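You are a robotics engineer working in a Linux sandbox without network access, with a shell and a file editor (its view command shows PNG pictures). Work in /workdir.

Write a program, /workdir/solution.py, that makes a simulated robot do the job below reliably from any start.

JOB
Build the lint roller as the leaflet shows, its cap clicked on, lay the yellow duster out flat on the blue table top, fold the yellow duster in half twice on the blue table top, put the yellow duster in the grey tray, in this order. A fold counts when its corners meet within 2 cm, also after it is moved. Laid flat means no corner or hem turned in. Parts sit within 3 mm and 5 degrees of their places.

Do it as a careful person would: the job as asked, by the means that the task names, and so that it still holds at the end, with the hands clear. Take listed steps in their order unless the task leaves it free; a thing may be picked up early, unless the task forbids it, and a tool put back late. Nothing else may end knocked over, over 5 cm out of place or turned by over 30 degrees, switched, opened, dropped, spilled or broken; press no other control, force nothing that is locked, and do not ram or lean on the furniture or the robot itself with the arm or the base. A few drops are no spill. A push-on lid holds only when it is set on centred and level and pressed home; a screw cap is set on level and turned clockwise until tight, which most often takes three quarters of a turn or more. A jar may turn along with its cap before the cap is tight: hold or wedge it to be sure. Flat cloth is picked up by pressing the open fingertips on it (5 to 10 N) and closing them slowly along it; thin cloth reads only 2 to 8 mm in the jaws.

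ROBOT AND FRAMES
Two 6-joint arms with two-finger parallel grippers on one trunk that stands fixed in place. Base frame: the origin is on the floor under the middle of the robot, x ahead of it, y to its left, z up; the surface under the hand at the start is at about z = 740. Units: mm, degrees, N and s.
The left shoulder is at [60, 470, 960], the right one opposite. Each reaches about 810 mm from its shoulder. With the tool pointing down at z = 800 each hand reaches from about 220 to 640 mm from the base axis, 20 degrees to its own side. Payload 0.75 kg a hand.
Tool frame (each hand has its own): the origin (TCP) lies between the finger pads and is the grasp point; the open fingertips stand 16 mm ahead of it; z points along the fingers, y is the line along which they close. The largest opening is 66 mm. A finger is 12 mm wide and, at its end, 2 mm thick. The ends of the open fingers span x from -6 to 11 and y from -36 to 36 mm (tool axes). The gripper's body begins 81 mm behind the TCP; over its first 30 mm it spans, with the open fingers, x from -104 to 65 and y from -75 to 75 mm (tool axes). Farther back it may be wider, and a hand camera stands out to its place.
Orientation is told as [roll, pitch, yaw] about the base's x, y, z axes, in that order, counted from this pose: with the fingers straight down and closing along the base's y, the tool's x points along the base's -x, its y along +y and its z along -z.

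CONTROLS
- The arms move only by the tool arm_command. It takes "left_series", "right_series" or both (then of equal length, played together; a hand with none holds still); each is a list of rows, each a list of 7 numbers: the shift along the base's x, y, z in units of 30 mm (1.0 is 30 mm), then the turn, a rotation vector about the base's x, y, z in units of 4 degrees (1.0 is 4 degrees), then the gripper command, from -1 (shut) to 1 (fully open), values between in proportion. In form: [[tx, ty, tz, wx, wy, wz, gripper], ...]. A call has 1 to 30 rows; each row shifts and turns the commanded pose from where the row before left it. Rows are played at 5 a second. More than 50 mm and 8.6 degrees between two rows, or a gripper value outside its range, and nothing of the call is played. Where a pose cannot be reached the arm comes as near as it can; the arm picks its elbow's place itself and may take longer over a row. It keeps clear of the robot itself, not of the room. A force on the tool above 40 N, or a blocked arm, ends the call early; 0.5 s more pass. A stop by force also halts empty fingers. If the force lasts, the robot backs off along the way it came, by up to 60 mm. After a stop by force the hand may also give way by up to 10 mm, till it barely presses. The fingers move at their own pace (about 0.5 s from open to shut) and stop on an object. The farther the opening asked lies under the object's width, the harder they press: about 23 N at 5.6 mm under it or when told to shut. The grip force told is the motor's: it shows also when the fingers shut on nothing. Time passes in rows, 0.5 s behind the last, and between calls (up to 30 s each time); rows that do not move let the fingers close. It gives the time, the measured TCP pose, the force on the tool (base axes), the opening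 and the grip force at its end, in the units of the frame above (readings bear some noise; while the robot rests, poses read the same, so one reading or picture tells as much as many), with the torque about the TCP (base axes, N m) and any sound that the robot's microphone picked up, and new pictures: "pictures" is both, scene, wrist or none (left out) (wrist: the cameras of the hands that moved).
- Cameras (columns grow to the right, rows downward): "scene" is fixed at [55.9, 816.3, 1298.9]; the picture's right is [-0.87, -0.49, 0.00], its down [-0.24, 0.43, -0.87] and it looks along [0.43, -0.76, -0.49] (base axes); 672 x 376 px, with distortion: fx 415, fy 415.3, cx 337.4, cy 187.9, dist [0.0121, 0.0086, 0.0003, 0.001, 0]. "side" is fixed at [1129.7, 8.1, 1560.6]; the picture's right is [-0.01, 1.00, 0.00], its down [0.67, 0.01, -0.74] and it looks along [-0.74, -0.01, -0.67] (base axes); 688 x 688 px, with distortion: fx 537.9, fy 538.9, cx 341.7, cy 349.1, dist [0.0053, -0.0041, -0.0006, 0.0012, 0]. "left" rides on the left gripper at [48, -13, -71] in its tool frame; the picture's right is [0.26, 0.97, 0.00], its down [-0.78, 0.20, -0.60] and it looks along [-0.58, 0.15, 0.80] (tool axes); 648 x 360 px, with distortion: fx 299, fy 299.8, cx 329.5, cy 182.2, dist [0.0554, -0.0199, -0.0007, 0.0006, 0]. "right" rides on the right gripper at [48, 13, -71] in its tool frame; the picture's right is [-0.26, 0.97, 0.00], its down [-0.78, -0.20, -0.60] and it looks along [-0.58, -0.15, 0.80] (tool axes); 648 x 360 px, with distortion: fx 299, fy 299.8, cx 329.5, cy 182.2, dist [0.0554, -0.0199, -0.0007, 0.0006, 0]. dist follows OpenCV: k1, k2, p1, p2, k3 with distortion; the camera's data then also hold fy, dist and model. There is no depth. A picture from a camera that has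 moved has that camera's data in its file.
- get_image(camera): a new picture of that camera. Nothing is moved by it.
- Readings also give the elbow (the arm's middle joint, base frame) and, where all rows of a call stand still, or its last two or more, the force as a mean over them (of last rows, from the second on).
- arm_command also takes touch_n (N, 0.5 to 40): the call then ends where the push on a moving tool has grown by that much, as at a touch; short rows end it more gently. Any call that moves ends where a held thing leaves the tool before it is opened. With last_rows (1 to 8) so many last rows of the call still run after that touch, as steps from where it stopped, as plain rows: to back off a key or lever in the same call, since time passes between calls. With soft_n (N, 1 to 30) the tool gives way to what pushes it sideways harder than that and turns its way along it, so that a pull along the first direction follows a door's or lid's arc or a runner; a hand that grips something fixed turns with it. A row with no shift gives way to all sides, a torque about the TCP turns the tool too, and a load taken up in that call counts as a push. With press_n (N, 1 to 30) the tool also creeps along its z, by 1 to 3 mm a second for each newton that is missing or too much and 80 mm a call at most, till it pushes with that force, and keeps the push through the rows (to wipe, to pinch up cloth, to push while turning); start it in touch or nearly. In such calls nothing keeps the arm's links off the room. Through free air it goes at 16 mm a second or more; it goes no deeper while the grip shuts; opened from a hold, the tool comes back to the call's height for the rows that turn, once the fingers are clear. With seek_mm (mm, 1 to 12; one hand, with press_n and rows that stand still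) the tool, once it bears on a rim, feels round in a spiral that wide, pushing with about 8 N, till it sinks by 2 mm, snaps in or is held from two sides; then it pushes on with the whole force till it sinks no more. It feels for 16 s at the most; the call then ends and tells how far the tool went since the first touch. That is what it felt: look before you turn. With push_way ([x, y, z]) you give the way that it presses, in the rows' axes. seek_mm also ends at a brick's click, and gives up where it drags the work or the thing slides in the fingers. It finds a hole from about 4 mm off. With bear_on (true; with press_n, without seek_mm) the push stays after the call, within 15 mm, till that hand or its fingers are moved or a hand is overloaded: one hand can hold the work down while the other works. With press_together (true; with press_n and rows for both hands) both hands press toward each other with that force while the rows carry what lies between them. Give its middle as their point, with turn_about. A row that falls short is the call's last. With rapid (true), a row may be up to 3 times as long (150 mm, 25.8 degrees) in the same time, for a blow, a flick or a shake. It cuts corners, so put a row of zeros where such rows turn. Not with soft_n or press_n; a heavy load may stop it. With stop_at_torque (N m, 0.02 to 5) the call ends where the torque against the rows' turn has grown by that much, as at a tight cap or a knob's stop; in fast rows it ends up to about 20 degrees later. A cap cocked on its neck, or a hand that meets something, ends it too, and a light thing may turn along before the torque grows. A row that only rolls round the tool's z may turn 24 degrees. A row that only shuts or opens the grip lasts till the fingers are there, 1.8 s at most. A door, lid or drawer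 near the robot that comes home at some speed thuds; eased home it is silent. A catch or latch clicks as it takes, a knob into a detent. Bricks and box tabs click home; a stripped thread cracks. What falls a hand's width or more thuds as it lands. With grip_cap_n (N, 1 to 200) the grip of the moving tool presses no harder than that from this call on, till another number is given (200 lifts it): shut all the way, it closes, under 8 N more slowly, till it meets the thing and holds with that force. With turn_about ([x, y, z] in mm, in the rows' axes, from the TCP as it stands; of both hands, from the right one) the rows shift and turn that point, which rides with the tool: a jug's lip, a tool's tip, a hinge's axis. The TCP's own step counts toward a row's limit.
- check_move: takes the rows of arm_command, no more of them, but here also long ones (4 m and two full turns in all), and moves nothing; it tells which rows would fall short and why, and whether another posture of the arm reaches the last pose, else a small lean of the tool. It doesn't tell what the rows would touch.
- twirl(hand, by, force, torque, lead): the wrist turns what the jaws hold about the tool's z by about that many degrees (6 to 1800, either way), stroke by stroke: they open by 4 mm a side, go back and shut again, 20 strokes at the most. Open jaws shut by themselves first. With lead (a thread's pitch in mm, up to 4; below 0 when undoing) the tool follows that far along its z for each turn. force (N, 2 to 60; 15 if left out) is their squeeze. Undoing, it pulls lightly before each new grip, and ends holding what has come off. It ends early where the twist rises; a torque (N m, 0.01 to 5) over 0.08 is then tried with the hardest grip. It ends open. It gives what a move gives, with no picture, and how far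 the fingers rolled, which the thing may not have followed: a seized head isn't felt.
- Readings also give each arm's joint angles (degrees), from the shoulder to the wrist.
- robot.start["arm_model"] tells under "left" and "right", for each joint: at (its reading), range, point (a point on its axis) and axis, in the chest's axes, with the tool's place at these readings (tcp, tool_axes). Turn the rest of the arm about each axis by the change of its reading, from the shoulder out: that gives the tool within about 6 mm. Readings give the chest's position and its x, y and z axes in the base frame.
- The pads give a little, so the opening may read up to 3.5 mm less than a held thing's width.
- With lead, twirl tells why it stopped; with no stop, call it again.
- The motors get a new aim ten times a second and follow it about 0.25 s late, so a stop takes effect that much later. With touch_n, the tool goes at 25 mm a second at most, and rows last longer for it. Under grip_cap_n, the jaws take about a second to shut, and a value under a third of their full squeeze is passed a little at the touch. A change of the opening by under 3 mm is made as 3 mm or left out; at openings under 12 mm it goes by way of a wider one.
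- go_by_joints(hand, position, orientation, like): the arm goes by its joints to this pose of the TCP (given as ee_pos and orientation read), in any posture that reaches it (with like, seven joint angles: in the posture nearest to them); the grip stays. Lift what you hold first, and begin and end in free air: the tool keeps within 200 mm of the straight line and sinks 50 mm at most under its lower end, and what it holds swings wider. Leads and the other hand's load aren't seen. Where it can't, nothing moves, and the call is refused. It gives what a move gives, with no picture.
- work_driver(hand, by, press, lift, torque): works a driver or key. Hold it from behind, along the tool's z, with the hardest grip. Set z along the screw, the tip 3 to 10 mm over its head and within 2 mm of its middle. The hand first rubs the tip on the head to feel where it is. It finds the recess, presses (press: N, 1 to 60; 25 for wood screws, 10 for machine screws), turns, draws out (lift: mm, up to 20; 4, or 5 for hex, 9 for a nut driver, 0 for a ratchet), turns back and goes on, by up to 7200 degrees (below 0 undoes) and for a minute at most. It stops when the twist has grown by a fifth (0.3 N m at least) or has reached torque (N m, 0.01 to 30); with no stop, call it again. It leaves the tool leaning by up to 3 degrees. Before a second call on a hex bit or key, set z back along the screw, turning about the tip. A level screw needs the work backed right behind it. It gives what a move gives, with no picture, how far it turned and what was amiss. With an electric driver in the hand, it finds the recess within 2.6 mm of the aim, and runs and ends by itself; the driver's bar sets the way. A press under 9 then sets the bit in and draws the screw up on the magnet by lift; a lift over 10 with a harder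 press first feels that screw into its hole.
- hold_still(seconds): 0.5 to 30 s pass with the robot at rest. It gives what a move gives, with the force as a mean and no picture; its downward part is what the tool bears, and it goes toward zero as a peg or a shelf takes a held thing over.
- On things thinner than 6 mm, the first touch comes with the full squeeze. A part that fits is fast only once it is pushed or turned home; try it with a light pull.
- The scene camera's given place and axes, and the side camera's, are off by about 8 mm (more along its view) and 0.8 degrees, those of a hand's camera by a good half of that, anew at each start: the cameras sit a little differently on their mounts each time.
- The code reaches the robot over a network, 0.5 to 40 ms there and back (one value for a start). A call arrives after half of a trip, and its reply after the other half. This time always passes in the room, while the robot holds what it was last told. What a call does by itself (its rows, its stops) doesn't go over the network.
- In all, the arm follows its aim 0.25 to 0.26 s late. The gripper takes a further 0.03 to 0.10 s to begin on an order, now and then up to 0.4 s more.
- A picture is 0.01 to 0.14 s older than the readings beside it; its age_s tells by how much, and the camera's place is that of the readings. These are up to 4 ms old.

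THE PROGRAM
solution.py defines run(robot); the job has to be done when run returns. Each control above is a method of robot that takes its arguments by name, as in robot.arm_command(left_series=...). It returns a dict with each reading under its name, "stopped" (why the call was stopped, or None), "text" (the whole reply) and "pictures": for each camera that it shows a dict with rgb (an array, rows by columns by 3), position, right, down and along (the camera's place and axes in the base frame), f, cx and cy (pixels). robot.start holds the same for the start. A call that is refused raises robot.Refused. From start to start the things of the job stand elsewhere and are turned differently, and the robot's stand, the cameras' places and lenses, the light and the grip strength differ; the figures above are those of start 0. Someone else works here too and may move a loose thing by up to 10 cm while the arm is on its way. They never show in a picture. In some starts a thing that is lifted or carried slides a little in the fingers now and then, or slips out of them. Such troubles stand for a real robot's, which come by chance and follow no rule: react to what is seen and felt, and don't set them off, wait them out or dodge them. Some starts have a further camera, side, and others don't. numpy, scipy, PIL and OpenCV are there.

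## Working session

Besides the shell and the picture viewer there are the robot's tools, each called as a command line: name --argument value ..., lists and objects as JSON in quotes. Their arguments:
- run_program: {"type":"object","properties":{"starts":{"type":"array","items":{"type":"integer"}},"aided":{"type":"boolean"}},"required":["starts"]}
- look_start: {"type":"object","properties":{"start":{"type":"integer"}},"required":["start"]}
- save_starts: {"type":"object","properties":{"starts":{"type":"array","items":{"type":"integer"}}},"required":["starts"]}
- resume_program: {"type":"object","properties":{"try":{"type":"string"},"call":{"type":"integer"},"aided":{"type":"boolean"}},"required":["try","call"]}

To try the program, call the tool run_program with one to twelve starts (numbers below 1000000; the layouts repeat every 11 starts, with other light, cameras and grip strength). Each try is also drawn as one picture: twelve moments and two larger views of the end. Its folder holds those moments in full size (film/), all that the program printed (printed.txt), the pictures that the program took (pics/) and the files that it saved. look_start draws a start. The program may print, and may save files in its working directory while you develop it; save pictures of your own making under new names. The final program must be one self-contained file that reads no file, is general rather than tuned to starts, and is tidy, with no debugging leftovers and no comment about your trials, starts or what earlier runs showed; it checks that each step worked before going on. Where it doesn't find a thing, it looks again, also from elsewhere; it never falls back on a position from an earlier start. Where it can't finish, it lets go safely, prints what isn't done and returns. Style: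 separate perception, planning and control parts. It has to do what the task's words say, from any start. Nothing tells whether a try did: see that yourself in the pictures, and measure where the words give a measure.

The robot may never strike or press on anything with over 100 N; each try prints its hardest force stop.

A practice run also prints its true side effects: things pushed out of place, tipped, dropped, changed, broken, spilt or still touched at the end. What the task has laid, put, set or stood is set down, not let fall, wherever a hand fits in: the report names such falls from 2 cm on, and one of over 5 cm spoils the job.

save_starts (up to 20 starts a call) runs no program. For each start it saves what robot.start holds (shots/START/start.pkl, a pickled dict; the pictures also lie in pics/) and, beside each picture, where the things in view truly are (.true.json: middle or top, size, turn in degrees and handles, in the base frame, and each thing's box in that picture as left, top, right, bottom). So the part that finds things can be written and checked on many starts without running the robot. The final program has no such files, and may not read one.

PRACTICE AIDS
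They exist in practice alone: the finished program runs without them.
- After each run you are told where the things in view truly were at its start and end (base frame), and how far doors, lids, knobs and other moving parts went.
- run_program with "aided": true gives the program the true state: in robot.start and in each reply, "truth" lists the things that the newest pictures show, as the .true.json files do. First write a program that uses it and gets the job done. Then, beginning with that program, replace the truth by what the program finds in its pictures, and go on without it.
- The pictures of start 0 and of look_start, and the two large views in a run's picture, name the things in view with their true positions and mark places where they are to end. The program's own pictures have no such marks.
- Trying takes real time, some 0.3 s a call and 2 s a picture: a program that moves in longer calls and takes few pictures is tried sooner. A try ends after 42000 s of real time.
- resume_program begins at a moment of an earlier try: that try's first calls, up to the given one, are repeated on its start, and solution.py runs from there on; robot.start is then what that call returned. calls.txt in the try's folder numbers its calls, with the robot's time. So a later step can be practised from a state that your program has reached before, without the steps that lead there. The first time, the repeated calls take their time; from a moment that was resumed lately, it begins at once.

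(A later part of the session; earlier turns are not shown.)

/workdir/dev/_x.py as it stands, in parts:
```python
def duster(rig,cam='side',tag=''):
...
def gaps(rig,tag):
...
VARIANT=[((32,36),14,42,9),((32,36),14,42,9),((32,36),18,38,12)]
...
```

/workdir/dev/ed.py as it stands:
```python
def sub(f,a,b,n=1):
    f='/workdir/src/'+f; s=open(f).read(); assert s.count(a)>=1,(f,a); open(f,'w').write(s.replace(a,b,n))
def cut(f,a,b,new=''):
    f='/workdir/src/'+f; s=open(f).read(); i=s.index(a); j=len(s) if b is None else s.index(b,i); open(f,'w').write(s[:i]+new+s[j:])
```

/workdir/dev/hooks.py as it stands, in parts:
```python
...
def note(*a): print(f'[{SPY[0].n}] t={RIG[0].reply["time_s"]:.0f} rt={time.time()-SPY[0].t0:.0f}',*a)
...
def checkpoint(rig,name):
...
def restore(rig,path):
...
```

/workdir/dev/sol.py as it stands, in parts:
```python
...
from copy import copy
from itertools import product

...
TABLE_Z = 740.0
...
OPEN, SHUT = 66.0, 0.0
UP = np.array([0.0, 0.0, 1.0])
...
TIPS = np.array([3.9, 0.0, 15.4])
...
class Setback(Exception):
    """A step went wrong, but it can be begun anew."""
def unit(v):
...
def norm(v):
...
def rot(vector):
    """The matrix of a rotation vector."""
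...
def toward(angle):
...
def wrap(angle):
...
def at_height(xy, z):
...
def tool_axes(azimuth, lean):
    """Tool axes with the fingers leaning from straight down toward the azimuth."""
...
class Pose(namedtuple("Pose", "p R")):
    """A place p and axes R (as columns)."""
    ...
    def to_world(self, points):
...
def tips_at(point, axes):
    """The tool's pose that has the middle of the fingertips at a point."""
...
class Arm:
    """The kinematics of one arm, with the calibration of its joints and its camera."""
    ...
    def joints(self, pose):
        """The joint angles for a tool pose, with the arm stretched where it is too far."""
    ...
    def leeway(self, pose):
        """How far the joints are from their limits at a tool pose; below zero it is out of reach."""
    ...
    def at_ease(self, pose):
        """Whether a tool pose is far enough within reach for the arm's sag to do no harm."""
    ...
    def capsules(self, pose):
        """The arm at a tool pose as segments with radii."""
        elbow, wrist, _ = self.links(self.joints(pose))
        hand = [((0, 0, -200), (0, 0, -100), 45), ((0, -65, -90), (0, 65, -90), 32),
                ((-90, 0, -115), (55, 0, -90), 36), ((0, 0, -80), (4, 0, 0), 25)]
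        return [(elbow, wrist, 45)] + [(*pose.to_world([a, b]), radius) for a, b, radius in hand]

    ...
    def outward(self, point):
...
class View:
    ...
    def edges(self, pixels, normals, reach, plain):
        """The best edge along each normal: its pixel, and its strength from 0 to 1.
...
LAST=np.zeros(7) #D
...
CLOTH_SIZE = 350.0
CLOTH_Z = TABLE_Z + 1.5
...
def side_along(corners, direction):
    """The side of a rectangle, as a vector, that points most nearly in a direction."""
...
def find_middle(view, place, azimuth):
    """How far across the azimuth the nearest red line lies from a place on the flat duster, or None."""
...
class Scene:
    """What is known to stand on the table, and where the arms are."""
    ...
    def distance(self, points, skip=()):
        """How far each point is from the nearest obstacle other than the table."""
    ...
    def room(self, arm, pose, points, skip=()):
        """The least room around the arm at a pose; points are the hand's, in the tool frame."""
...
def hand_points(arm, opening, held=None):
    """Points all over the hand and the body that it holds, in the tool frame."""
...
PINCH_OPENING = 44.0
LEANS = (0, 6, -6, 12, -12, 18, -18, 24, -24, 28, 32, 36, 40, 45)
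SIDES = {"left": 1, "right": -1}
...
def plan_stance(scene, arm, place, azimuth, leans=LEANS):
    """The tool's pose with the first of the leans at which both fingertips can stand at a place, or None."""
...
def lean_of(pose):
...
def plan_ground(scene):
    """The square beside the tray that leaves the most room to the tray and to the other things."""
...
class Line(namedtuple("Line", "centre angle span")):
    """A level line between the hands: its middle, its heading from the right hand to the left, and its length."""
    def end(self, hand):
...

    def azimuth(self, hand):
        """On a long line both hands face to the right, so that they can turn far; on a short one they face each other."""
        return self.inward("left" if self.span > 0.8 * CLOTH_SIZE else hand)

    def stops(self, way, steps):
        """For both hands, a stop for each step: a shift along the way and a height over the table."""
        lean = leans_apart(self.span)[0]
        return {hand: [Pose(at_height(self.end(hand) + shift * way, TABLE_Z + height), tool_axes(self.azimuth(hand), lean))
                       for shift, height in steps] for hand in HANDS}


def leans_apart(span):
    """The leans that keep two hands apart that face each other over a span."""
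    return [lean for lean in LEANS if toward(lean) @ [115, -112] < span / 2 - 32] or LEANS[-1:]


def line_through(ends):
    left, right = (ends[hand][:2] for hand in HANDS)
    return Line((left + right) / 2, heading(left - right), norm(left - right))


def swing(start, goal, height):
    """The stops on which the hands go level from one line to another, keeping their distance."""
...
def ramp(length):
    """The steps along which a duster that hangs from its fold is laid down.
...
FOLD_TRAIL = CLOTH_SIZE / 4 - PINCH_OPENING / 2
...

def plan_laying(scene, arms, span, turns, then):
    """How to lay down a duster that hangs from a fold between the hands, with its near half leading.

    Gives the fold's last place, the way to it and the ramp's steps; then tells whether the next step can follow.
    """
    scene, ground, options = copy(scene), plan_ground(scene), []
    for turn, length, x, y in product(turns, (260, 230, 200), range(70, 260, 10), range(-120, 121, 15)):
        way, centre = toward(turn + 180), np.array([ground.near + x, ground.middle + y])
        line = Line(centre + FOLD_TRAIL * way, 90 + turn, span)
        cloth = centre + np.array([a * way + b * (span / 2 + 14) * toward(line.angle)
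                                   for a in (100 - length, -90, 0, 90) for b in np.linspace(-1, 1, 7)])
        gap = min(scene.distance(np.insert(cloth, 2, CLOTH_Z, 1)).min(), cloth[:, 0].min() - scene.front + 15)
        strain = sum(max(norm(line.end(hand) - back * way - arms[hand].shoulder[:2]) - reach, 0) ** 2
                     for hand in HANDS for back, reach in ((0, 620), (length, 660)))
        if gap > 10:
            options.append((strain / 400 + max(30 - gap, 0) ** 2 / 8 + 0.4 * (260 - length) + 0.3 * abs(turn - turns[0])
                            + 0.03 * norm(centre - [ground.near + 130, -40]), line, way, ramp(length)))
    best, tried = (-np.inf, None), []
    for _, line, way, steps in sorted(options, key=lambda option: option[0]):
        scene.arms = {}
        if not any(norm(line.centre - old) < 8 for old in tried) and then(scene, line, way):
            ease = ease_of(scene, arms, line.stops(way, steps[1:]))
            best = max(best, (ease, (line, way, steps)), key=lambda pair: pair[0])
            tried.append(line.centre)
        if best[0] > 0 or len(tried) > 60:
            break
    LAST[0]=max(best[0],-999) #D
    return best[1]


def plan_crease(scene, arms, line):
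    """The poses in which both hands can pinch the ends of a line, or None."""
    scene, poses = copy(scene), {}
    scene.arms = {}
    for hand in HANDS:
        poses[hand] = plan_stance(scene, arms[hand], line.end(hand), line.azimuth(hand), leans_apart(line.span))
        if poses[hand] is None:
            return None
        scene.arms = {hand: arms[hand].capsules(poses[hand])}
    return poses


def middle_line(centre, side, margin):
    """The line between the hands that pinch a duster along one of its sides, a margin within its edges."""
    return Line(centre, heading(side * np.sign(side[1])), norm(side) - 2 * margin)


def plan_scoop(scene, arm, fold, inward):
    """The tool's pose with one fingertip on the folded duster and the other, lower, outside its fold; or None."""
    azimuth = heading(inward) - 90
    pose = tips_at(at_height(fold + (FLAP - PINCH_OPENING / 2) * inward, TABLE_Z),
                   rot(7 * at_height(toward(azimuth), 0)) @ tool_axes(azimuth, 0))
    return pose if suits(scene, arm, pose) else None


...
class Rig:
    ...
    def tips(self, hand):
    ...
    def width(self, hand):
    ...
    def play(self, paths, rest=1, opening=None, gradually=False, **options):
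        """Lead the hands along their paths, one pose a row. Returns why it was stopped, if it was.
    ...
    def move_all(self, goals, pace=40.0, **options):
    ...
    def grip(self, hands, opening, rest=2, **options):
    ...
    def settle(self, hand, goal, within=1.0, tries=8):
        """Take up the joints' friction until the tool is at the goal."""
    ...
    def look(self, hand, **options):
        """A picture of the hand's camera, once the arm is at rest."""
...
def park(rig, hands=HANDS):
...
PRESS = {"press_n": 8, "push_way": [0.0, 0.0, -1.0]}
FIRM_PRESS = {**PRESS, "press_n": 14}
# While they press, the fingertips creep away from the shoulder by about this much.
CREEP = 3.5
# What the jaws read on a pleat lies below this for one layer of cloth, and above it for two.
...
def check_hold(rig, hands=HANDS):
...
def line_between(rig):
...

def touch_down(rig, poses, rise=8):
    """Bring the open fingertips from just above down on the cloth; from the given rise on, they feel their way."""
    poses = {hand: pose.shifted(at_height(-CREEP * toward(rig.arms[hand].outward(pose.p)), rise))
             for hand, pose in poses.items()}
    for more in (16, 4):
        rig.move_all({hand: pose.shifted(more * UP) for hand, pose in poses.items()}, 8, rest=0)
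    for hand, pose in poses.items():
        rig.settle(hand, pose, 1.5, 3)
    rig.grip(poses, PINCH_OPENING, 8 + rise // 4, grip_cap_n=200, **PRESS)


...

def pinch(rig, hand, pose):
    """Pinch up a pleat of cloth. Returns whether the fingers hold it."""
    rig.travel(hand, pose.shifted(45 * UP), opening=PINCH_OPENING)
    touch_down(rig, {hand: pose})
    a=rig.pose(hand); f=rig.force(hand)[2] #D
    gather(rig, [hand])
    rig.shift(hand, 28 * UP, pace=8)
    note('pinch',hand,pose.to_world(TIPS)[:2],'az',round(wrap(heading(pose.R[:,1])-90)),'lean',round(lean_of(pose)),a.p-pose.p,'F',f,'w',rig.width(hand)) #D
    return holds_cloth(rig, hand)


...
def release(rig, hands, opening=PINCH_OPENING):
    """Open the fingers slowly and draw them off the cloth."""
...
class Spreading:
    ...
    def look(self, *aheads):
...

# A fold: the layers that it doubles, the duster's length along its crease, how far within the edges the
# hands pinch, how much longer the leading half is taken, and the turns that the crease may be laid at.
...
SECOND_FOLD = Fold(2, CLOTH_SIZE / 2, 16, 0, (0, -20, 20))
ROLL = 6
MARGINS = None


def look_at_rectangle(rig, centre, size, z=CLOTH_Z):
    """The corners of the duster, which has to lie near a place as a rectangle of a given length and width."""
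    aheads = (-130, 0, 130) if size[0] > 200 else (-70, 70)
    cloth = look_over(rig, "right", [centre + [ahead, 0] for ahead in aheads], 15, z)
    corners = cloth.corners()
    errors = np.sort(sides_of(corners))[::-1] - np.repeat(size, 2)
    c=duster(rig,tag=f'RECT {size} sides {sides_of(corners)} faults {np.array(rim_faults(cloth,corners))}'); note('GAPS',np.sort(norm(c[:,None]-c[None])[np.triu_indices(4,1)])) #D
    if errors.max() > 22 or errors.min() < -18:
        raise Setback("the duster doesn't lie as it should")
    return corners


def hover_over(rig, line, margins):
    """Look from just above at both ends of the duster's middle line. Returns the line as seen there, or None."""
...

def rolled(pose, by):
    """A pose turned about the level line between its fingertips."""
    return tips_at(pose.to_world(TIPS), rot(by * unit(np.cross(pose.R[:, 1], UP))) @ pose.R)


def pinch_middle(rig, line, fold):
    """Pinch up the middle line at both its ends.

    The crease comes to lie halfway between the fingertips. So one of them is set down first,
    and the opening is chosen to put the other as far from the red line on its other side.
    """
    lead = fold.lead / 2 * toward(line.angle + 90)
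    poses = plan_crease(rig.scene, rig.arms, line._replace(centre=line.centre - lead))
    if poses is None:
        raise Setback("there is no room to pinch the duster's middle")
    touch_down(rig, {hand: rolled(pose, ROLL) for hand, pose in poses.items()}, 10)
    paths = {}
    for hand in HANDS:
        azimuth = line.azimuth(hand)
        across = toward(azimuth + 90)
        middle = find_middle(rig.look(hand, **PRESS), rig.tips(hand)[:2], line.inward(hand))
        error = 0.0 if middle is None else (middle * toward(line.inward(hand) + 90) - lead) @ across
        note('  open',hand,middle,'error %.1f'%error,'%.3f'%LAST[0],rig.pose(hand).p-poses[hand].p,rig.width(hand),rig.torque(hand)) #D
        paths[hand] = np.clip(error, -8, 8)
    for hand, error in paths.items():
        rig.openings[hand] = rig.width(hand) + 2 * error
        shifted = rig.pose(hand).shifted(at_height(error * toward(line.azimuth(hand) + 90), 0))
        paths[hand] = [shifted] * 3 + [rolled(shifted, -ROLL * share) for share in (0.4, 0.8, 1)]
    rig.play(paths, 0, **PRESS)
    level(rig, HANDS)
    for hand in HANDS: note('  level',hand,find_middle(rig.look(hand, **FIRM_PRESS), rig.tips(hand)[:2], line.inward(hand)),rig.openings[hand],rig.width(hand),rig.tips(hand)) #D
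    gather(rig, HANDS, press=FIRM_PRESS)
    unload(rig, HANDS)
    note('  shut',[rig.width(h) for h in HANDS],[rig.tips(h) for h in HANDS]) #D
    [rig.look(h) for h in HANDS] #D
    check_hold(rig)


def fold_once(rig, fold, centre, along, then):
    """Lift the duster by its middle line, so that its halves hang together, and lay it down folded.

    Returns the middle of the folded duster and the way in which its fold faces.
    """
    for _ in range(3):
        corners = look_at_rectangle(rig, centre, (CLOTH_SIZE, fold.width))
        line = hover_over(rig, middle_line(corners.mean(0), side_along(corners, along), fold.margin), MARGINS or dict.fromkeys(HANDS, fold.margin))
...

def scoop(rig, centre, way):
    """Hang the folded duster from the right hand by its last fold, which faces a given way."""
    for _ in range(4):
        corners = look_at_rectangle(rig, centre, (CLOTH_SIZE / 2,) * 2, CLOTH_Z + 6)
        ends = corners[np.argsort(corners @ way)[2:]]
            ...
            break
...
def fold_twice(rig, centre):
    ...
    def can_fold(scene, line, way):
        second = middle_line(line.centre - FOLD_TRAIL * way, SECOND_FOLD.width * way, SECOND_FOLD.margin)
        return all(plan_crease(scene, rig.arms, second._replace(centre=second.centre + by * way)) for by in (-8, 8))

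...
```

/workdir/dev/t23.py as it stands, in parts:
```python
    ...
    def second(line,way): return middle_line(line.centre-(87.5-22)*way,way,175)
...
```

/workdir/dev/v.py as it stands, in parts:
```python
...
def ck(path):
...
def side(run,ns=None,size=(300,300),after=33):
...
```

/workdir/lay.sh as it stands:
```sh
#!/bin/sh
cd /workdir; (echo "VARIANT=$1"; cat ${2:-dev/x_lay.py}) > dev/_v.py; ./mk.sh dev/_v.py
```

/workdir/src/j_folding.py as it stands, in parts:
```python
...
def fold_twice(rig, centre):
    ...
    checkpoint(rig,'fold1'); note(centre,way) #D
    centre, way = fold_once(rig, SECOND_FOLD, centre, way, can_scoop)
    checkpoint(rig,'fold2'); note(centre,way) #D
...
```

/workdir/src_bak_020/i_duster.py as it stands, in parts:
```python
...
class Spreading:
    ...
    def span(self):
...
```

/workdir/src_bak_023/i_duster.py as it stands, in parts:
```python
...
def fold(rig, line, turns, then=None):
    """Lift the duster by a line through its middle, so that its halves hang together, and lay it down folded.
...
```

View /workdir/view/m.png

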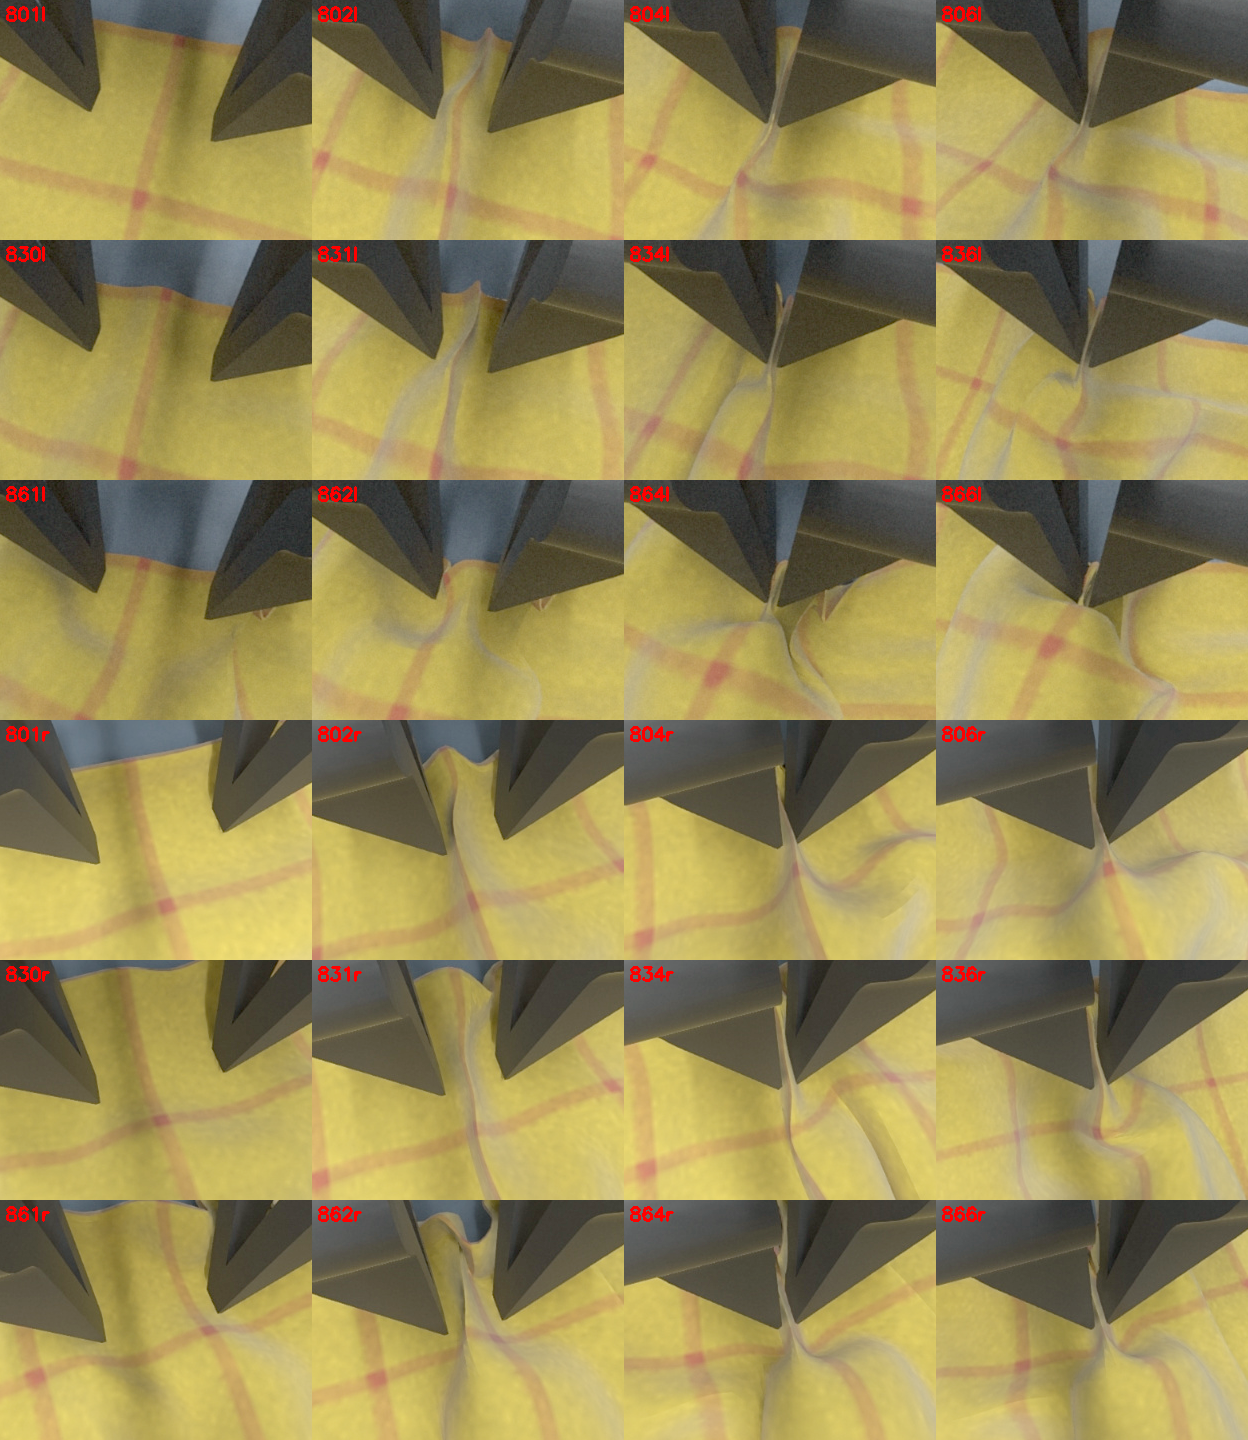

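```bash
cd /workdir && python3 - <<'E'
import sys; sys.path.insert(0,'dev')
from ed import *
sub('a_geometry.py','''                ((-90, 0, -115), (55, 0, -90), 36), ((0, 0, -80), (4, 0, 0), 25)]''','''                ((-95, 0, -117), (-20, 0, -117), 32), ((20, 0, -86), (52, 0, -86), 22), ((0, 0, -80), (4, 0, 0), 25)]''')
cut('e_planning.py','    def azimuth(self, hand):','def line_through','''    def azimuth(self, hand):
        """On a long line the hands face each other; on a short one there is room only back to back."""
        return self.inward(hand) + (180 if self.span < CLOTH_SIZE / 2 else 0)

    def leans(self):
        """Pairs of leans for the left and the right hand that keep them apart, the best first."""
        if self.span < CLOTH_SIZE / 2:
            return [(-12 - more, -12 + more) for more in (0, 4, -4, 8, -8, 12, -12, 16, 20)]
        return sorted(product(LEANS[:-3], repeat=2), key=norm)

    def stops(self, way, steps):
        """For both hands, a stop for each step: a shift along the way and a height over the table."""
        return {hand: [Pose(at_height(self.end(hand) + shift * way, TABLE_Z + height), tool_axes(self.azimuth(hand), lean))
                       for shift, height in steps] for hand, lean in zip(HANDS, self.leans()[0])}


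def leans_apart(span):
    """The leans that keep two hands apart that face each other over a span."""
    return [lean for lean in LEANS if toward(lean) @ [115, -112] < span / 2 - 32] or LEANS[-1:]


''')
cut('e_planning.py','def plan_crease','def middle_line','''def plan_crease(scene, arms, line):
    """The poses in which both hands can pinch the ends of a line, or None."""
    scene = copy(scene)
    scene.arms = {}

    @cache
    def stance(hand, lean):
        return plan_stance(scene, arms[hand], line.end(hand), line.azimuth(hand), [lean])

    return next(({hand: stance(hand, lean) for hand, lean in zip(HANDS, leans)} for leans in line.leans()
                 if all(map(stance, HANDS, leans))), None)


''')
sub('a_geometry.py','from itertools','from functools import cache\nfrom itertools')
cut('e_planning.py','def middle_line','def plan_scoop','''def middle_line(centre, side, margins):
    """The line between the hands that pinch a duster along a side, which points to the left hand, within its edges."""
    return line_through({hand: centre + SIDES[hand] * (side / 2 - margins[hand] * unit(side)) for hand in HANDS})


''')
cut('i_duster.py','def touch_down','def pinch(','''def creep(rig, hand, press):
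    """How far a press on the table drives a hand's fingertips away from its shoulder."""
    return at_height(CREEP * press["press_n"] * toward(rig.arms[hand].outward(rig.tips(hand))), 0)


def touch_down(rig, poses, rise=8):
    """Bring the open fingertips from just above down on the cloth; from the given rise on, they feel their way.

    Returns the places over which they began to feel.
    """
    poses = {hand: pose.shifted(rise * UP - creep(rig, hand, PRESS) / 2) for hand, pose in poses.items()}
    for more in (16, 4):
        rig.move_all({hand: pose.shifted(more * UP) for hand, pose in poses.items()}, 8, rest=0)
    for hand, pose in poses.items():
        rig.settle(hand, pose, 1.5, 3)
    places = {hand: rig.tips(hand) for hand in poses}
    rig.grip(poses, PINCH_OPENING, 8 + rise // 4, grip_cap_n=200, **PRESS)
    return places


def rolled(pose, by):
    """A pose turned about the level line that runs between its fingertips."""
    return tips_at(pose.to_world(TIPS), rot(by * unit(np.cross(pose.R[:, 1], UP))) @ pose.R)


def level(rig, places):
    """Press firmly at given places, and roll the hands until both their fingertips bear.

    A fingertip that only touches moves just the top layer.
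    """
    rig.play({hand: [rig.pose(hand).shifted(creep(rig, hand, PRESS) - creep(rig, hand, FIRM_PRESS))] for hand in places},
             4, **FIRM_PRESS)
    steps = dict.fromkeys(places, 0.0)
    log={h:[] for h in places} #D
    for _ in range(10):
        paths = {}
        for hand, place in places.items():
            torque, last = rig.torque(hand) @ unit(np.cross(rig.pose(hand).R[:, 1], UP)), steps[hand]
            miss, roll = at_height(place - rig.tips(hand), 0), 0.0
            log[hand].append(f'{np.degrees(np.arcsin(rig.pose(hand).R[2,1])):.1f}:{torque*100:.0f}:{norm(miss):.0f}') #D
            if abs(torque) > (0.14 if abs(last) != 0.2 else 0.25):
                roll = steps[hand] = np.sign(torque) * (max(abs(last) / 2, 0.2) if last * torque < 0 else abs(last) or 0.8)
            if roll or norm(miss) > 3:
                paths[hand] = [rolled(rig.pose(hand), roll).shifted(0.7 * miss * (norm(miss) > 2))]
        if not paths:
            break
        rig.play(dict.fromkeys(places, []) | paths, 2, **FIRM_PRESS)
    for h,l in log.items(): note('level',h,' '.join(l)) #D


def gather(rig, hands, shift=(0, 0), press=PRESS):
    """Close the pressing fingertips along the cloth while the hands shift, and take the press off them."""
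    shares = np.linspace(0, 1, 13)[1:]
    paths = {hand: [rig.pose(hand).shifted(share * at_height(shift, 0)) for share in shares] for hand in hands}
    stopped = rig.play(paths, 0, SHUT, gradually=True, **press)
    rig.grip(hands, SHUT, 4 if stopped else 2)
    note('  gathered',[rig.width(h) for h in hands],[rig.tips(h) for h in hands]) #D
    rig.move_all({hand: rig.pose(hand).shifted(22 * UP + (not stopped) * creep(rig, hand, press)) for hand in hands},
                 7, rest=0)


''')
sub('i_duster.py','''# While they press, the fingertips creep away from the shoulder by about this much.
CREEP = 3.5''','''# While they press, the fingertips creep away from the shoulder by about this much for each newton.
CREEP = 0.55''')
sub('i_duster.py','''    gather(rig, [hand])
    rig.shift(hand, 28 * UP, pace=8)
''','''    gather(rig, [hand])
''')
cut('j_folding.py','# A fold: the layers','def look_at_rectangle','''# A fold: the duster's length along the crease, how far within its edges the hands pinch,
# how much longer the leading half is taken, and the headings at which the crease may be laid.
Fold = namedtuple("Fold", "width margins lead angles")
FIRST_FOLD = Fold(CLOTH_SIZE, {"left": 12, "right": 12}, -4, (90, 82, 98, 74, 66))
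SECOND_FOLD = Fold(CLOTH_SIZE / 2, {"left": 38, "right": 32}, 0, (180, 170, 190, 160))
# One fingertip is set down ahead of the other by a roll of this much.
ROLL = 6


''')
cut('j_folding.py','def rolled','def scoop','''def pinch_middle(rig, line, fold):
    """Pinch up the middle line at both its ends, with the cloth taut between them.

    The crease comes to lie halfway between the fingertips. So one of them is set down first,
    and the opening is chosen to put the other as far from the red line on its other side.
    """
    lead = fold.lead / 2 * toward(line.angle + 90)
    poses = plan_crease(rig.scene, rig.arms, line._replace(centre=line.centre - lead))
    if poses is None:
        raise Setback("there is no room to pinch the duster's middle")
    places, paths = touch_down(rig, {hand: rolled(pose, ROLL) for hand, pose in poses.items()}, 10), {}
    for hand in HANDS:
        inward, across = line.inward(hand), toward(line.azimuth(hand) + 90)
        middle = find_middle(rig.look(hand, **PRESS), rig.tips(hand)[:2], inward)
        error = 0.0 if middle is None else np.clip((middle * toward(inward + 90) - lead) @ across, -8, 8)
        note('  open',hand,middle,'error %.1f'%error,'%.3f'%LAST[0],places[hand]-poses[hand].to_world(TIPS),rig.pose(hand).p-poses[hand].p,'lean %.0f'%lean_of(poses[hand])) #D
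        places[hand] += at_height(error * across - STRETCH * toward(inward), 0)
        shifted = rig.pose(hand).shifted(at_height(places[hand] - rig.tips(hand), 0))
        paths[hand] = rig.width(hand) + 2 * error, [shifted] * 3 + [rolled(shifted, -ROLL * share) for share in (0.4, 0.8, 1)]
    rig.openings.update({hand: opening for hand, (opening, _) in paths.items()})
    rig.play({hand: path for hand, (_, path) in paths.items()}, 0, **PRESS)
    level(rig, places)
    for hand in HANDS: note('  level',hand,find_middle(rig.look(hand, **FIRM_PRESS), rig.tips(hand)[:2], line.inward(hand)),rig.width(hand),rig.tips(hand)) #D
    duster(rig,tag='pressed') #D
    gather(rig, HANDS, press=FIRM_PRESS)
    note('  shut',[rig.width(h) for h in HANDS],[rig.tips(h) for h in HANDS]) #D
    [rig.look(h) for h in HANDS]; duster(rig,tag='shut') #D
    check_hold(rig)


def fold_once(rig, fold, centre, along, then):
    """Lift the duster by its middle line, so that its halves hang together, and lay it down folded.

    Returns the middle of the folded duster and the way in which its fold faces.
    """
    for _ in range(3):
        corners = look_at_rectangle(rig, centre, (CLOTH_SIZE, fold.width))
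        line = hover_over(rig, middle_line(corners.mean(0), side_along(corners, along), fold.margins), fold.margins)
        if line is not None:
            break
        park(rig)
    else:
        raise Setback("the duster's edges don't show")
    laying = plan_laying(rig.scene, rig.arms, line.span, fold.width, fold.angles, then)
    note('crease',line.centre,round(line.angle),round(line.span),laying and (laying[0].centre,laying[0].angle,laying[2][1][0]),round(LAST[0])) #D
    if laying is None:
        raise Setback("there is no room to fold the duster")
    laid, way, steps = laying
    pinch_middle(rig, line, fold)
    line = line_between(rig)._replace(span=line.span - 2)
    line, (back, height) = line._replace(angle=laid.angle + wrap(line.angle - laid.angle)), steps[0]
    rig.lead(line.stops(way, [(0, 60), (0, height)]), 15)
    check_hold(rig)
    duster(rig,tag=f'lifted {[rig.width(h) for h in HANDS]}') #D
    rig.lead(swing(line, laid._replace(centre=laid.centre + back * way), height), 20, rest=3)
    duster(rig,tag='turned') #D
    rig.lead(laid.stops(way, steps[1:]), 15)
    duster(rig,tag='folded') #D
    check_hold(rig)
    release(rig, HANDS, 20)
    park(rig)
    return laid.centre - FOLD_TRAIL * way, way


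''')
sub('j_folding.py','ROLL = 6\n','ROLL = 6\n# Each hand draws the cloth taut by this much.\nSTRETCH = 2\n')
cut('e_planning.py','def plan_laying','    best, tried','''def plan_laying(scene, arms, span, width, angles, then):
    """How to lay down a duster of a width that hangs from a fold between the hands.

    Gives the fold's last place, the way to it and the ramp's steps; then tells whether the next step can follow.
    """
    scene, ground, options = copy(scene), plan_ground(scene), []
    for angle, length, x, y in product(angles, (260, 230, 200), range(70, 260, 10), range(-120, 121, 12)):
        way, centre = toward(angle + 90), np.array([ground.near + x, ground.middle + y])
        line = Line(centre + FOLD_TRAIL * way, angle, span)
        cloth = centre + np.array([a * way + b * width / 2 * toward(angle)
                                   for a in (66 - length, -90, 0, 90) for b in np.linspace(-1, 1, 7)])
        gap = min(scene.distance(np.insert(cloth, 2, CLOTH_Z, 1)).min(), cloth[:, 0].min() - scene.front + 15)
        strain = sum(max(norm(line.end(hand) - back * way - arms[hand].shoulder[:2]) - reach, 0) ** 2
                     for hand in HANDS for back, reach in ((0, 600), (length, 660)))
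        if gap > 10:
            options.append((strain / 400 + max(30 - gap, 0) ** 2 / 8 + 0.4 * (260 - length) + 0.3 * abs(angle - angles[0])
                            + 0.03 * norm(centre - [ground.near + 110, -40]), line, way, ramp(length)))
''')
sub('j_folding.py','''        second = middle_line(line.centre - FOLD_TRAIL * way, SECOND_FOLD.width * way, SECOND_FOLD.margin)
        return all(plan_crease(scene, rig.arms, second._replace(centre=second.centre + by * way)) for by in (-8, 8))''','''        return all(plan_crease(scene, rig.arms, middle_line(line.centre - FOLD_TRAIL * way + miss, SECOND_FOLD.width * way,
                                                            SECOND_FOLD.margins)) for miss in product((-9, 9), repeat=2))''')
E
cat > dev/x_g3.py <<'E'
def main(rig,spy):
    restore(rig,'/workdir/runs/036_start58/ck_flat.pkl'); SPY[0].n=737
    globals().update(VARIANT)
    centre, way = fold_once(rig, SECOND_FOLD, np.array([383.,-50]), np.array([-1.,0]), lambda *a:True); checkpoint(rig,'fold2'); note(centre,way)
    gaps(rig,'end')
E
grep -n "def park" -A14 src/*.py; grep -n "def hover_over" -A18 src/j_folding.py; ./lay.sh "{}" dev/x_g3.py; python3 build.py; cat > /tmp/t.py <<'E'
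import sys; sys.path.insert(0,'/workdir/dev')
from v import *
import sol,time
from sol import *
st=ck('036_start58/ck_flat.pkl'); sc=Scene(); sc.bodies=st['bodies']; sc.leaflet=st['leaflet']; sc.tray=st['tray']; sc.front=st['front']
arms={h:Arm(h) for h in HANDS}
for h in HANDS: arms[h].offsets=st['arms'][h][0]
l=middle_line(np.array([383.,-50]),np.array([-175.,0]),SECOND_FOLD.margins); print(l)
p=plan_crease(sc,arms,l); print(p and {h:(lean_of(q),arms[h].joints(q)) for h,q in p.items()})
t=time.time(); r=plan_laying(sc,arms,l.span,175,SECOND_FOLD.angles,lambda *a:True); print(r,sol.LAST[0],time.time()-t)
E
python3 /tmp/t.py
```

```text
src/g_survey.py:33:def park(rig, hands=HANDS):
src/g_survey.py-34-    for hand in hands:
src/g_survey.py-35-        rig.travel(hand, PARKED[hand], opening=OPEN)
src/g_survey.py-36-
src/g_survey.py-37-
src/g_survey.py-38-def locate_tray(rig):
src/g_survey.py-39-    """Find the tray where it stands now."""
src/g_survey.py-40-    views = []
src/g_survey.py-41-    for poses in (TRAY_VIEWS, SECOND_TRAY_VIEWS):
src/g_survey.py-42-        views += tour(rig, "right", poses)
src/g_survey.py-43-        tray = find_tray(views)
src/g_survey.py-44-        if tray is not None:
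src/g_survey.py-45-            note('tray',tray.p,round(heading(tray.R[:,0]))) #D
src/g_survey.py-46-            rig.scene.tray = tray
src/g_survey.py-47-            return
30:def hover_over(rig, line, margins):
31-    """Look from just above at both ends of the duster's middle line. Returns the line as seen there, or None."""
32-    poses, ends = plan_crease(rig.scene, rig.arms, line), {}
33-    if poses is None:
34-        raise Setback("there is no room to pinch the duster's middle")
35-    for hand in HANDS:
36-        rig.travel(hand, backed_off(poses[hand], 42), opening=PINCH_OPENING)
37-        view, azimuth = rig.look(hand), line.inward(hand)
38-        edge = find_edge(view, line.end(hand), azimuth)
39-        middle = find_middle(view, line.end(hand), azimuth)
40-        note('hover',hand,edge,middle,'%.3f'%LAST[0]) #D
41-        if edge is None:
42-            return None
43-        ends[hand] = line.end(hand) + (edge + margins[hand]) * toward(azimuth) + (middle or 0) * toward(azimuth + 90)
44-    return line_through(ends)
45-
46-
47-def pinch_middle(rig, line, fold):
48-    """Pinch up the middle line at both its ends, with the cloth taut between them.
built
Line(centre=array([386., -50.]), angle=np.float64(180.0), span=np.float64(105.0))
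None
(Line(centre=array([ 296. , -121.5]), angle=180, span=np.float64(105.0)), array([-0., -1.]), [(-265, 200), (-260, 180), (-195.0, 148), (-115.0, 138), (0, 25)]) 1.6654084900839052 2.3135523796081543
```

```bash
cd /workdir && cat >> /tmp/t.py <<'E'
for h in HANDS:
    for lean in (0,-4,-8,-12,-16,-20,-24,-28):
        p=tips_at(at_height(l.end(h),740),tool_axes(l.azimuth(h),lean)); a=arms[h]
        print(h,lean,a.at_ease(p),round(a.leeway(p)),round(sc.room(a,p,hand_points(a,44))),a.joints(p).round())
E
python3 /tmp/t.py
```

```text
Line(centre=array([386., -50.]), angle=np.float64(180.0), span=np.float64(105.0))
None
(Line(centre=array([ 296. , -121.5]), angle=180, span=np.float64(105.0)), array([-0., -1.]), [(-265, 200), (-260, 180), (-195.0, 148), (-115.0, 138), (0, 25)]) 1.6654084900839052 2.2424795627593994
left 0 False 2 20 [  63.   64.   41.   -0.   75. -117.]
left -4 True 4 20 [  64.   62.   46.   -4.   70. -115.]
left -8 True 6 19 [  65.   61.   49.   -8.   67. -112.]
left -12 True 7 13 [  67.   59.   53.  -12.   64. -108.]
left -16 True 8 4 [  68.   58.   56.  -17.   61. -104.]
left -20 True 9 -2 [  69.   58.   58.  -22.   59. -100.]
left -24 True 9 -11 [ 71.  57.  60. -27.  57. -96.]
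left -28 True 9 -17 [ 72.  57.  62. -32.  56. -91.]
right 0 True 7 20 [48. 59. 52.  0. 69. 48.]
right -4 True 4 20 [47. 62. 46.  3. 75. 46.]
right -8 False 0 19 [46. 66. 39.  6. 81. 44.]
right -12 False -5 19 [45. 71. 29.  8. 89. 44.]
right -16 False -14 19 [ 44.  80.  11.  11. 100.  44.]
right -20 False -15 18 [ 43.  80.  11.  14. 103.  44.]
right -24 False -15 18 [ 42.  81.  11.  16. 105.  44.]
right -28 False -16 18 [ 41.  82.  11.  19. 108.  44.]
```

```bash
cd /workdir && cat > /tmp/t2.py <<'E'
exec(open('/tmp/t.py').read().split('l=middle_line')[0])
sc.bodies={}; sc.leaflet=None; sc.tray=None
for h in HANDS: arms[h].offsets=np.zeros(6)
xs=range(300,461,20)
for ang in (70,80,90,100,135,145,155,165,180):
    print('angle',ang,list(xs))
    rows=[]
    for y in range(20,-161,-20):
        s=''
        for x in xs:
            p=plan_crease(sc,arms,Line(np.array([x,y],float),ang,105))
            s+=' .  ' if p is None else '%3d '%max(lean_of(q) for q in p.values())
        if s.strip(' .'): print('%5d'%y,s)
E
python3 /tmp/t2.py
```

```text
angle 70 [300, 320, 340, 360, 380, 400, 420, 440, 460]Traceback (most recent call last):
  File "/tmp/t2.py", line 11, in <module>
    p=plan_crease(sc,arms,Line(np.array([x,y],float),ang,105))
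  File "/workdir/dev/sol.py", line 1331, in plan_crease
    return next(({hand: stance(hand, lean) for hand, lean in zip(HANDS, leans)} for leans in line.leans()
                 if all(map(stance, HANDS, leans))), None)
  File "/workdir/dev/sol.py", line 1332, in <genexpr>
    if all(map(stance, HANDS, leans))), None)
       ~~~^^^^^^^^^^^^^^^^^^^^^^^^^^^
  File "/workdir/dev/sol.py", line 1329, in stance
    return plan_stance(scene, arms[hand], line.end(hand), line.azimuth(hand), [lean])
  File "/workdir/dev/sol.py", line 1139, in plan_stance
    return next((pose for pose in poses if suits(scene, arm, pose)), None)
  File "/workdir/dev/sol.py", line 1139, in <genexpr>
    return next((pose for pose in poses if suits(scene, arm, pose)), None)
                                           ~~~~~^^^^^^^^^^^^^^^^^^
  File "/workdir/dev/sol.py", line 1130, in suits
    skip = ["tray"] if scene.in_tray([pose.to_world(TIPS)], 50) else []
                       ~~~~~~~~~~~~~^^^^^^^^^^^^^^^^^^^^^^^^^^^
  File "/workdir/dev/sol.py", line 946, in in_tray
    local = self.tray.to_local([at_height(point, TRAY_RIM) for point in points])
            ^^^^^^^^^^^^^^^^^^
AttributeError: 'NoneType' object has no attribute 'to_local'
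```

```bash
cd /workdir && sed -i 's/sc.tray=None/sc.tray=sc.tray.shifted(np.array([0,-500,0]))/' /tmp/t2.py && python3 /tmp/t2.py
```

```text
angle 70 [300, 320, 340, 360, 380, 400, 420, 440, 460]
   20  .   20  16  12  12  12  12  12  12 
    0  .   16  12  12  12  12  12  12  12 
  -20  16  12  12  12  12  12  12  12  24 
  -40  12  12  12  12  12  12  12  19  .  
  -60  12  12  12  12  12  12  19  .   .  
  -80  12  12  12  12  12  19  .   .   .  
 -100  15  12  12  15  24  .   .   .   .  
 -120  15  15  15  24  .   .   .   .   .  
 -140  15  19  27  .   .   .   .   .   .  
 -160  24  32  .   .   .   .   .   .   .  
angle 80 [300, 320, 340, 360, 380, 400, 420, 440, 460]
   20  12  12  12  12  12  12  12  12  12 
    0  12  12  12  12  12  12  12  12  12 
  -20  12  12  12  12  12  12  12  12  12 
  -40  12  12  12  12  12  12  12  12  15 
  -60  12  12  12  12  12  12  12  15  27 
  -80  12  12  12  12  12  12  19  27  .  
 -100  12  12  12  12  12  19  27  .   .  
 -120  12  12  12  15  19  27  .   .   .  
 -140  15  15  19  24  32  .   .   .   .  
 -160  15  19  27  32  .   .   .   .   .  
angle 90 [300, 320, 340, 360, 380, 400, 420, 440, 460]
   20  11  11  11  11  11  11  11  11  11 
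    0  11  11  11  11  11  11  11  11  11 
  -20  11  11  11  11  11  11  11  11  11 
  -40  11  11  11  11  11  11  11  11  11 
  -60  11  11  11  11  11  11  11  11  15 
  -80  11  11  11  11  11  11  11  15  24 
 -100  11  11  11  11  11  11  19  24  32 
 -120  11  11  11  11  15  19  24  32  .  
 -140  11  11  15  15  24  27  .   .   .  
 -160  15  15  19  24  27  .   .   .   .  
angle 100 [300, 320, 340, 360, 380, 400, 420, 440, 460]
   20  11  11  11  11  11  11  11  11  11 
    0  11  11  11  11  11  11  11  11  11 
  -20  11  11  11  11  11  11  11  11  11 
  -40  11  11  11  11  11  11  11  11  11 
  -60  11  11  11  11  11  11  11  11  11 
  -80  11  11  11  11  11  11  11  11  19 
 -100  11  11  11  11  11  11  15  19  24 
 -120  11  11  11  11  11  15  19  24  32 
 -140  15  11  11  15  19  24  27  32  .  
 -160  15  15  15  19  24  27  .   .   .  
angle 135 [300, 320, 340, 360, 380, 400, 420, 440, 460]
   20  19  19  11  11  15  .   .   .   .  
    0  19  19  11  11  11  15  .   .   .  
  -20  19  19  11  11  11  15  19  .   .  
  -40  19  19  11  11  11  11  19  24  .  
  -60  19  19  11  11  11  11  15  19  27 
  -80  19  19  11  11  11  11  11  19  24 
 -100  19  19  11  11  11  11  11  15  24 
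 -120  19  19  11  11  11  15  19  19  24 
 -140  .   .   11  15  19  19  24  27  32 
 -160  .   .   .   24  24  27  32  .   .  
angle 145 [300, 320, 340, 360, 380, 400, 420, 440, 460]
   20  19  19  19  12  .   .   .   .   .  
    0  19  19  19  12  12  .   .   .   .  
  -20  19  19  19  12  12  12  28  .   .  
  -40  19  19  19  12  12  12  12  28  .  
  -60  19  19  19  12  12  12  12  16  28 
  -80  19  19  19  12  12  12  12  12  20 
 -100  19  19  19  12  12  12  16  20  20 
 -120  19  .   .   12  16  16  20  24  28 
 -140  .   .   .   .   20  24  28  32  .  
angle 155 [300, 320, 340, 360, 380, 400, 420, 440, 460]
   20  19  19  .   .   .   .   .   .   .  
    0  19  19  19  .   .   .   .   .   .  
  -20  19  19  19  19  11  24  .   .   .  
  -40  19  19  19  19  11  15  24  .   .  
  -60  19  19  19  19  11  11  15  24  .  
  -80  19  19  19  19  11  11  11  15  27 
 -100  19  19  .   .   11  15  19  24  27 
 -120  .   .   .   .   .   24  27  32  .  
angle 165 [300, 320, 340, 360, 380, 400, 420, 440, 460]
    0  19  .   .   .   .   .   .   .   .  
  -20  19  19  .   .   .   .   .   .   .  
  -40  19  19  19  .   .   20  28  .   .  
  -60  19  19  19  19  12  16  20  28  .  
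  -80  19  19  19  19  12  12  16  24  28 
 -100  19  .   .   .   .   .   28  .   .  
angle 180 [300, 320, 340, 360, 380, 400, 420, 440, 460]
  -40  19  .   .   .   .   .   32  .   .  
  -60  19  19  .   .   .   19  27  .   .  
  -80  19  .   .   .   .   .   .   .   .  
```

```bash
cd /workdir && python3 - <<'E'
import sys; sys.path.insert(0,'dev')
from ed import *
sub('e_planning.py','''        """On a long line the hands face each other; on a short one there is room only back to back."""
        return self.inward(hand) + (180 if self.span < CLOTH_SIZE / 2 else 0)''','''        """On a long line both hands face to the right, so that they can turn far; on a short one they stand back to back."""
        return self.inward(hand) - 180 if self.span < CLOTH_SIZE / 2 else self.inward("left")''')
sub('e_planning.py','product(LEANS[:-3], repeat=2)','product(LEANS, repeat=2)')
sub('j_folding.py','-4, (90, 82, 98, 74, 66))','-4, (180, 172, 165, 158, 188, 195))')
sub('j_folding.py','{"left": 38, "right": 32}, 0, (180, 170, 190, 160))','{"left": 32, "right": 38}, 0, (90, 80, 100))')
sub('j_folding.py','SECOND_FOLD.width * way,','-SECOND_FOLD.width * way,')
sub('j_folding.py','fold_once(rig, SECOND_FOLD, centre, way, can_scoop)','fold_once(rig, SECOND_FOLD, centre, -way, can_scoop)')
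E
cat > dev/x_g2.py <<'E'
def main(rig,spy):
    restore(rig,'/workdir/runs/036_start58/ck_flat.pkl'); SPY[0].n=779
    globals().update(VARIANT)
    centre, way = fold_once(rig, SECOND_FOLD, np.array([386.,-101]), np.array([0,1.]), lambda *a:True); checkpoint(rig,'fold2'); note(centre,way)
    gaps(rig,'end')
E
./lay.sh "{}" dev/x_g2.py
```

```text
built
```

resume_program --try "049_start58" --call 779 --aided true

```text
start 58: the program ran to its end; ended at 1269 s after 45 calls; force stops 0; side effects: none; picture: runs/056_start58/film.png
truly, at the start (base frame, mm): roller drum middle [322.0, 168.0, 784.0], turned -48.0 degrees; bearing ring middle [306.0, 338.0, 746.0], turned -147.0 degrees; fresh lint roll middle [402.0, 222.0, 790.0], turned 15.0 degrees; roller cover middle [610.0, 371.0, 802.0], turned -35.0 degrees; roller end cap middle [212.0, 192.0, 749.0], turned 137.0 degrees; yellow duster middle [517.0, -117.0, 762.0], its own corners [[605.0, -31.0, 768.0], [506.0, -91.0, 741.0], [398.0, -151.0, 741.0], [585.0, -128.0, 768.0]], 20% lying open; blue table top top [560.0, -45.0, 740.0], turned -90.0 degrees; tray top [390.0, -390.0, 744.0], turned -90.0 degrees; lint roller handle middle [490.0, 225.0, 849.0], turned -90.0 degrees
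truly, at the end (base frame, mm): roller cover middle [488.0, 224.0, 903.0], turned 15.0 degrees; yellow duster middle [336.0, -59.0, 748.0], its own corners [[369.0, 72.0, 741.0], [418.0, 30.0, 743.0], [467.0, -46.0, 745.0], [429.0, -95.0, 741.0]], 32% lying open; blue table top top [560.0, -45.0, 740.0], turned -90.0 degrees; tray top [390.0, -390.0, 744.0], turned -90.0 degrees; grey tray middle [390.0, -390.0, 755.0], turned -90.0 degrees; lint roller handle middle [489.0, 225.0, 849.0], turned -90.0 degrees
```

```bash
cd /workdir && python3 dev/last.py left,right,side
```

```text
[786] RECT (350.0, 175.0) sides [353.4 175.5 360.9 177.4] faults [11.8  7.8] [[210, -4, 743], [564, -4, 743], [573, -14, 743], [215, -10, 741]] open 0.51 top 760.0
[786] GAPS [  8.1  13.5 349.1 354.  358.  363.1]
[788] hover left -34.5 -3.5 0.116
[790] hover right -42.0 0.0 0.135
[790] crease [386.9 -87.8] 89 112 (array([270.5, -44. ]), 90, -260) 10
[798]   open left -1.5 error 1.5 0.061 [-1.1  0.9 10.5] [ 3.9 -3.   6.5] lean 12
[799]   open right -2.0 error 2.0 0.123 [-1.7 -1.5  9.2] [-1.8 -0.8  5.8] lean 12
[804] level left -1.7:54:3 -1.3:38:2 -0.6:17:3 -0.3:5:3
[804] level right 1.4:-66:7 1.0:-35:5 0.7:-43:4 0.2:-7:2
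[805]   level left 2.5 46.5 [387.1 -30.5 745. ]
[806]   level right 1.0 47.5 [ 387.7 -145.6  743.3]
[807] pressed [[215, 0, 745], [565, -4, 743], [574, -14, 743], [219, -6, 741]] open 0.5 top 760.0
  [808] main/fold_once/pinch_middle/gather/play stop: stopped in row 11 (right hand): the held thing left the tool; the commanded pose is now the measured one | sound: None
[809]   gathered [3.6, 5.9] [array([387.1, -33.9, 746.4]), array([ 386.3, -147.1,  744.3])]
[810]   shut [3.0, 3.3] [array([385.2, -31.7, 756.4]), array([ 383.1, -148.1,  757.8])]
[813] shut [[242, 13, 745], [539, -14, 743], [555, -27, 743], [237, -2, 741]] open 0.44 top 775.0
[815] lifted [3.0, 3.3] [[357, 14, 803], [409, -36, 779], [412, -52, 756], [366, -38, 755]] open 0.09 top 957.0
[817] turned [[522, 71, 800], [545, 31, 788], [581, -36, 741], [532, -62, 741]] open 0.11 top 956.0
[819] folded [[368, 72, 741], [419, 29, 743], [467, -46, 745], [429, -94, 741]] open 0.29 top 789.0
[823] checkpoint fold2
[823] [336. -44.] [-1.  0.]
[824] end [[369, 72, 741], [418, 30, 743], [467, -46, 745], [429, -95, 741]] open 0.32 top 774.0
[824] GAPS [ 62.  65.  90. 125. 153. 177.] rel [[-52, 82, -2], [-3, 40, 0], [46, -36, 2], [8, -85, -2]]
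```

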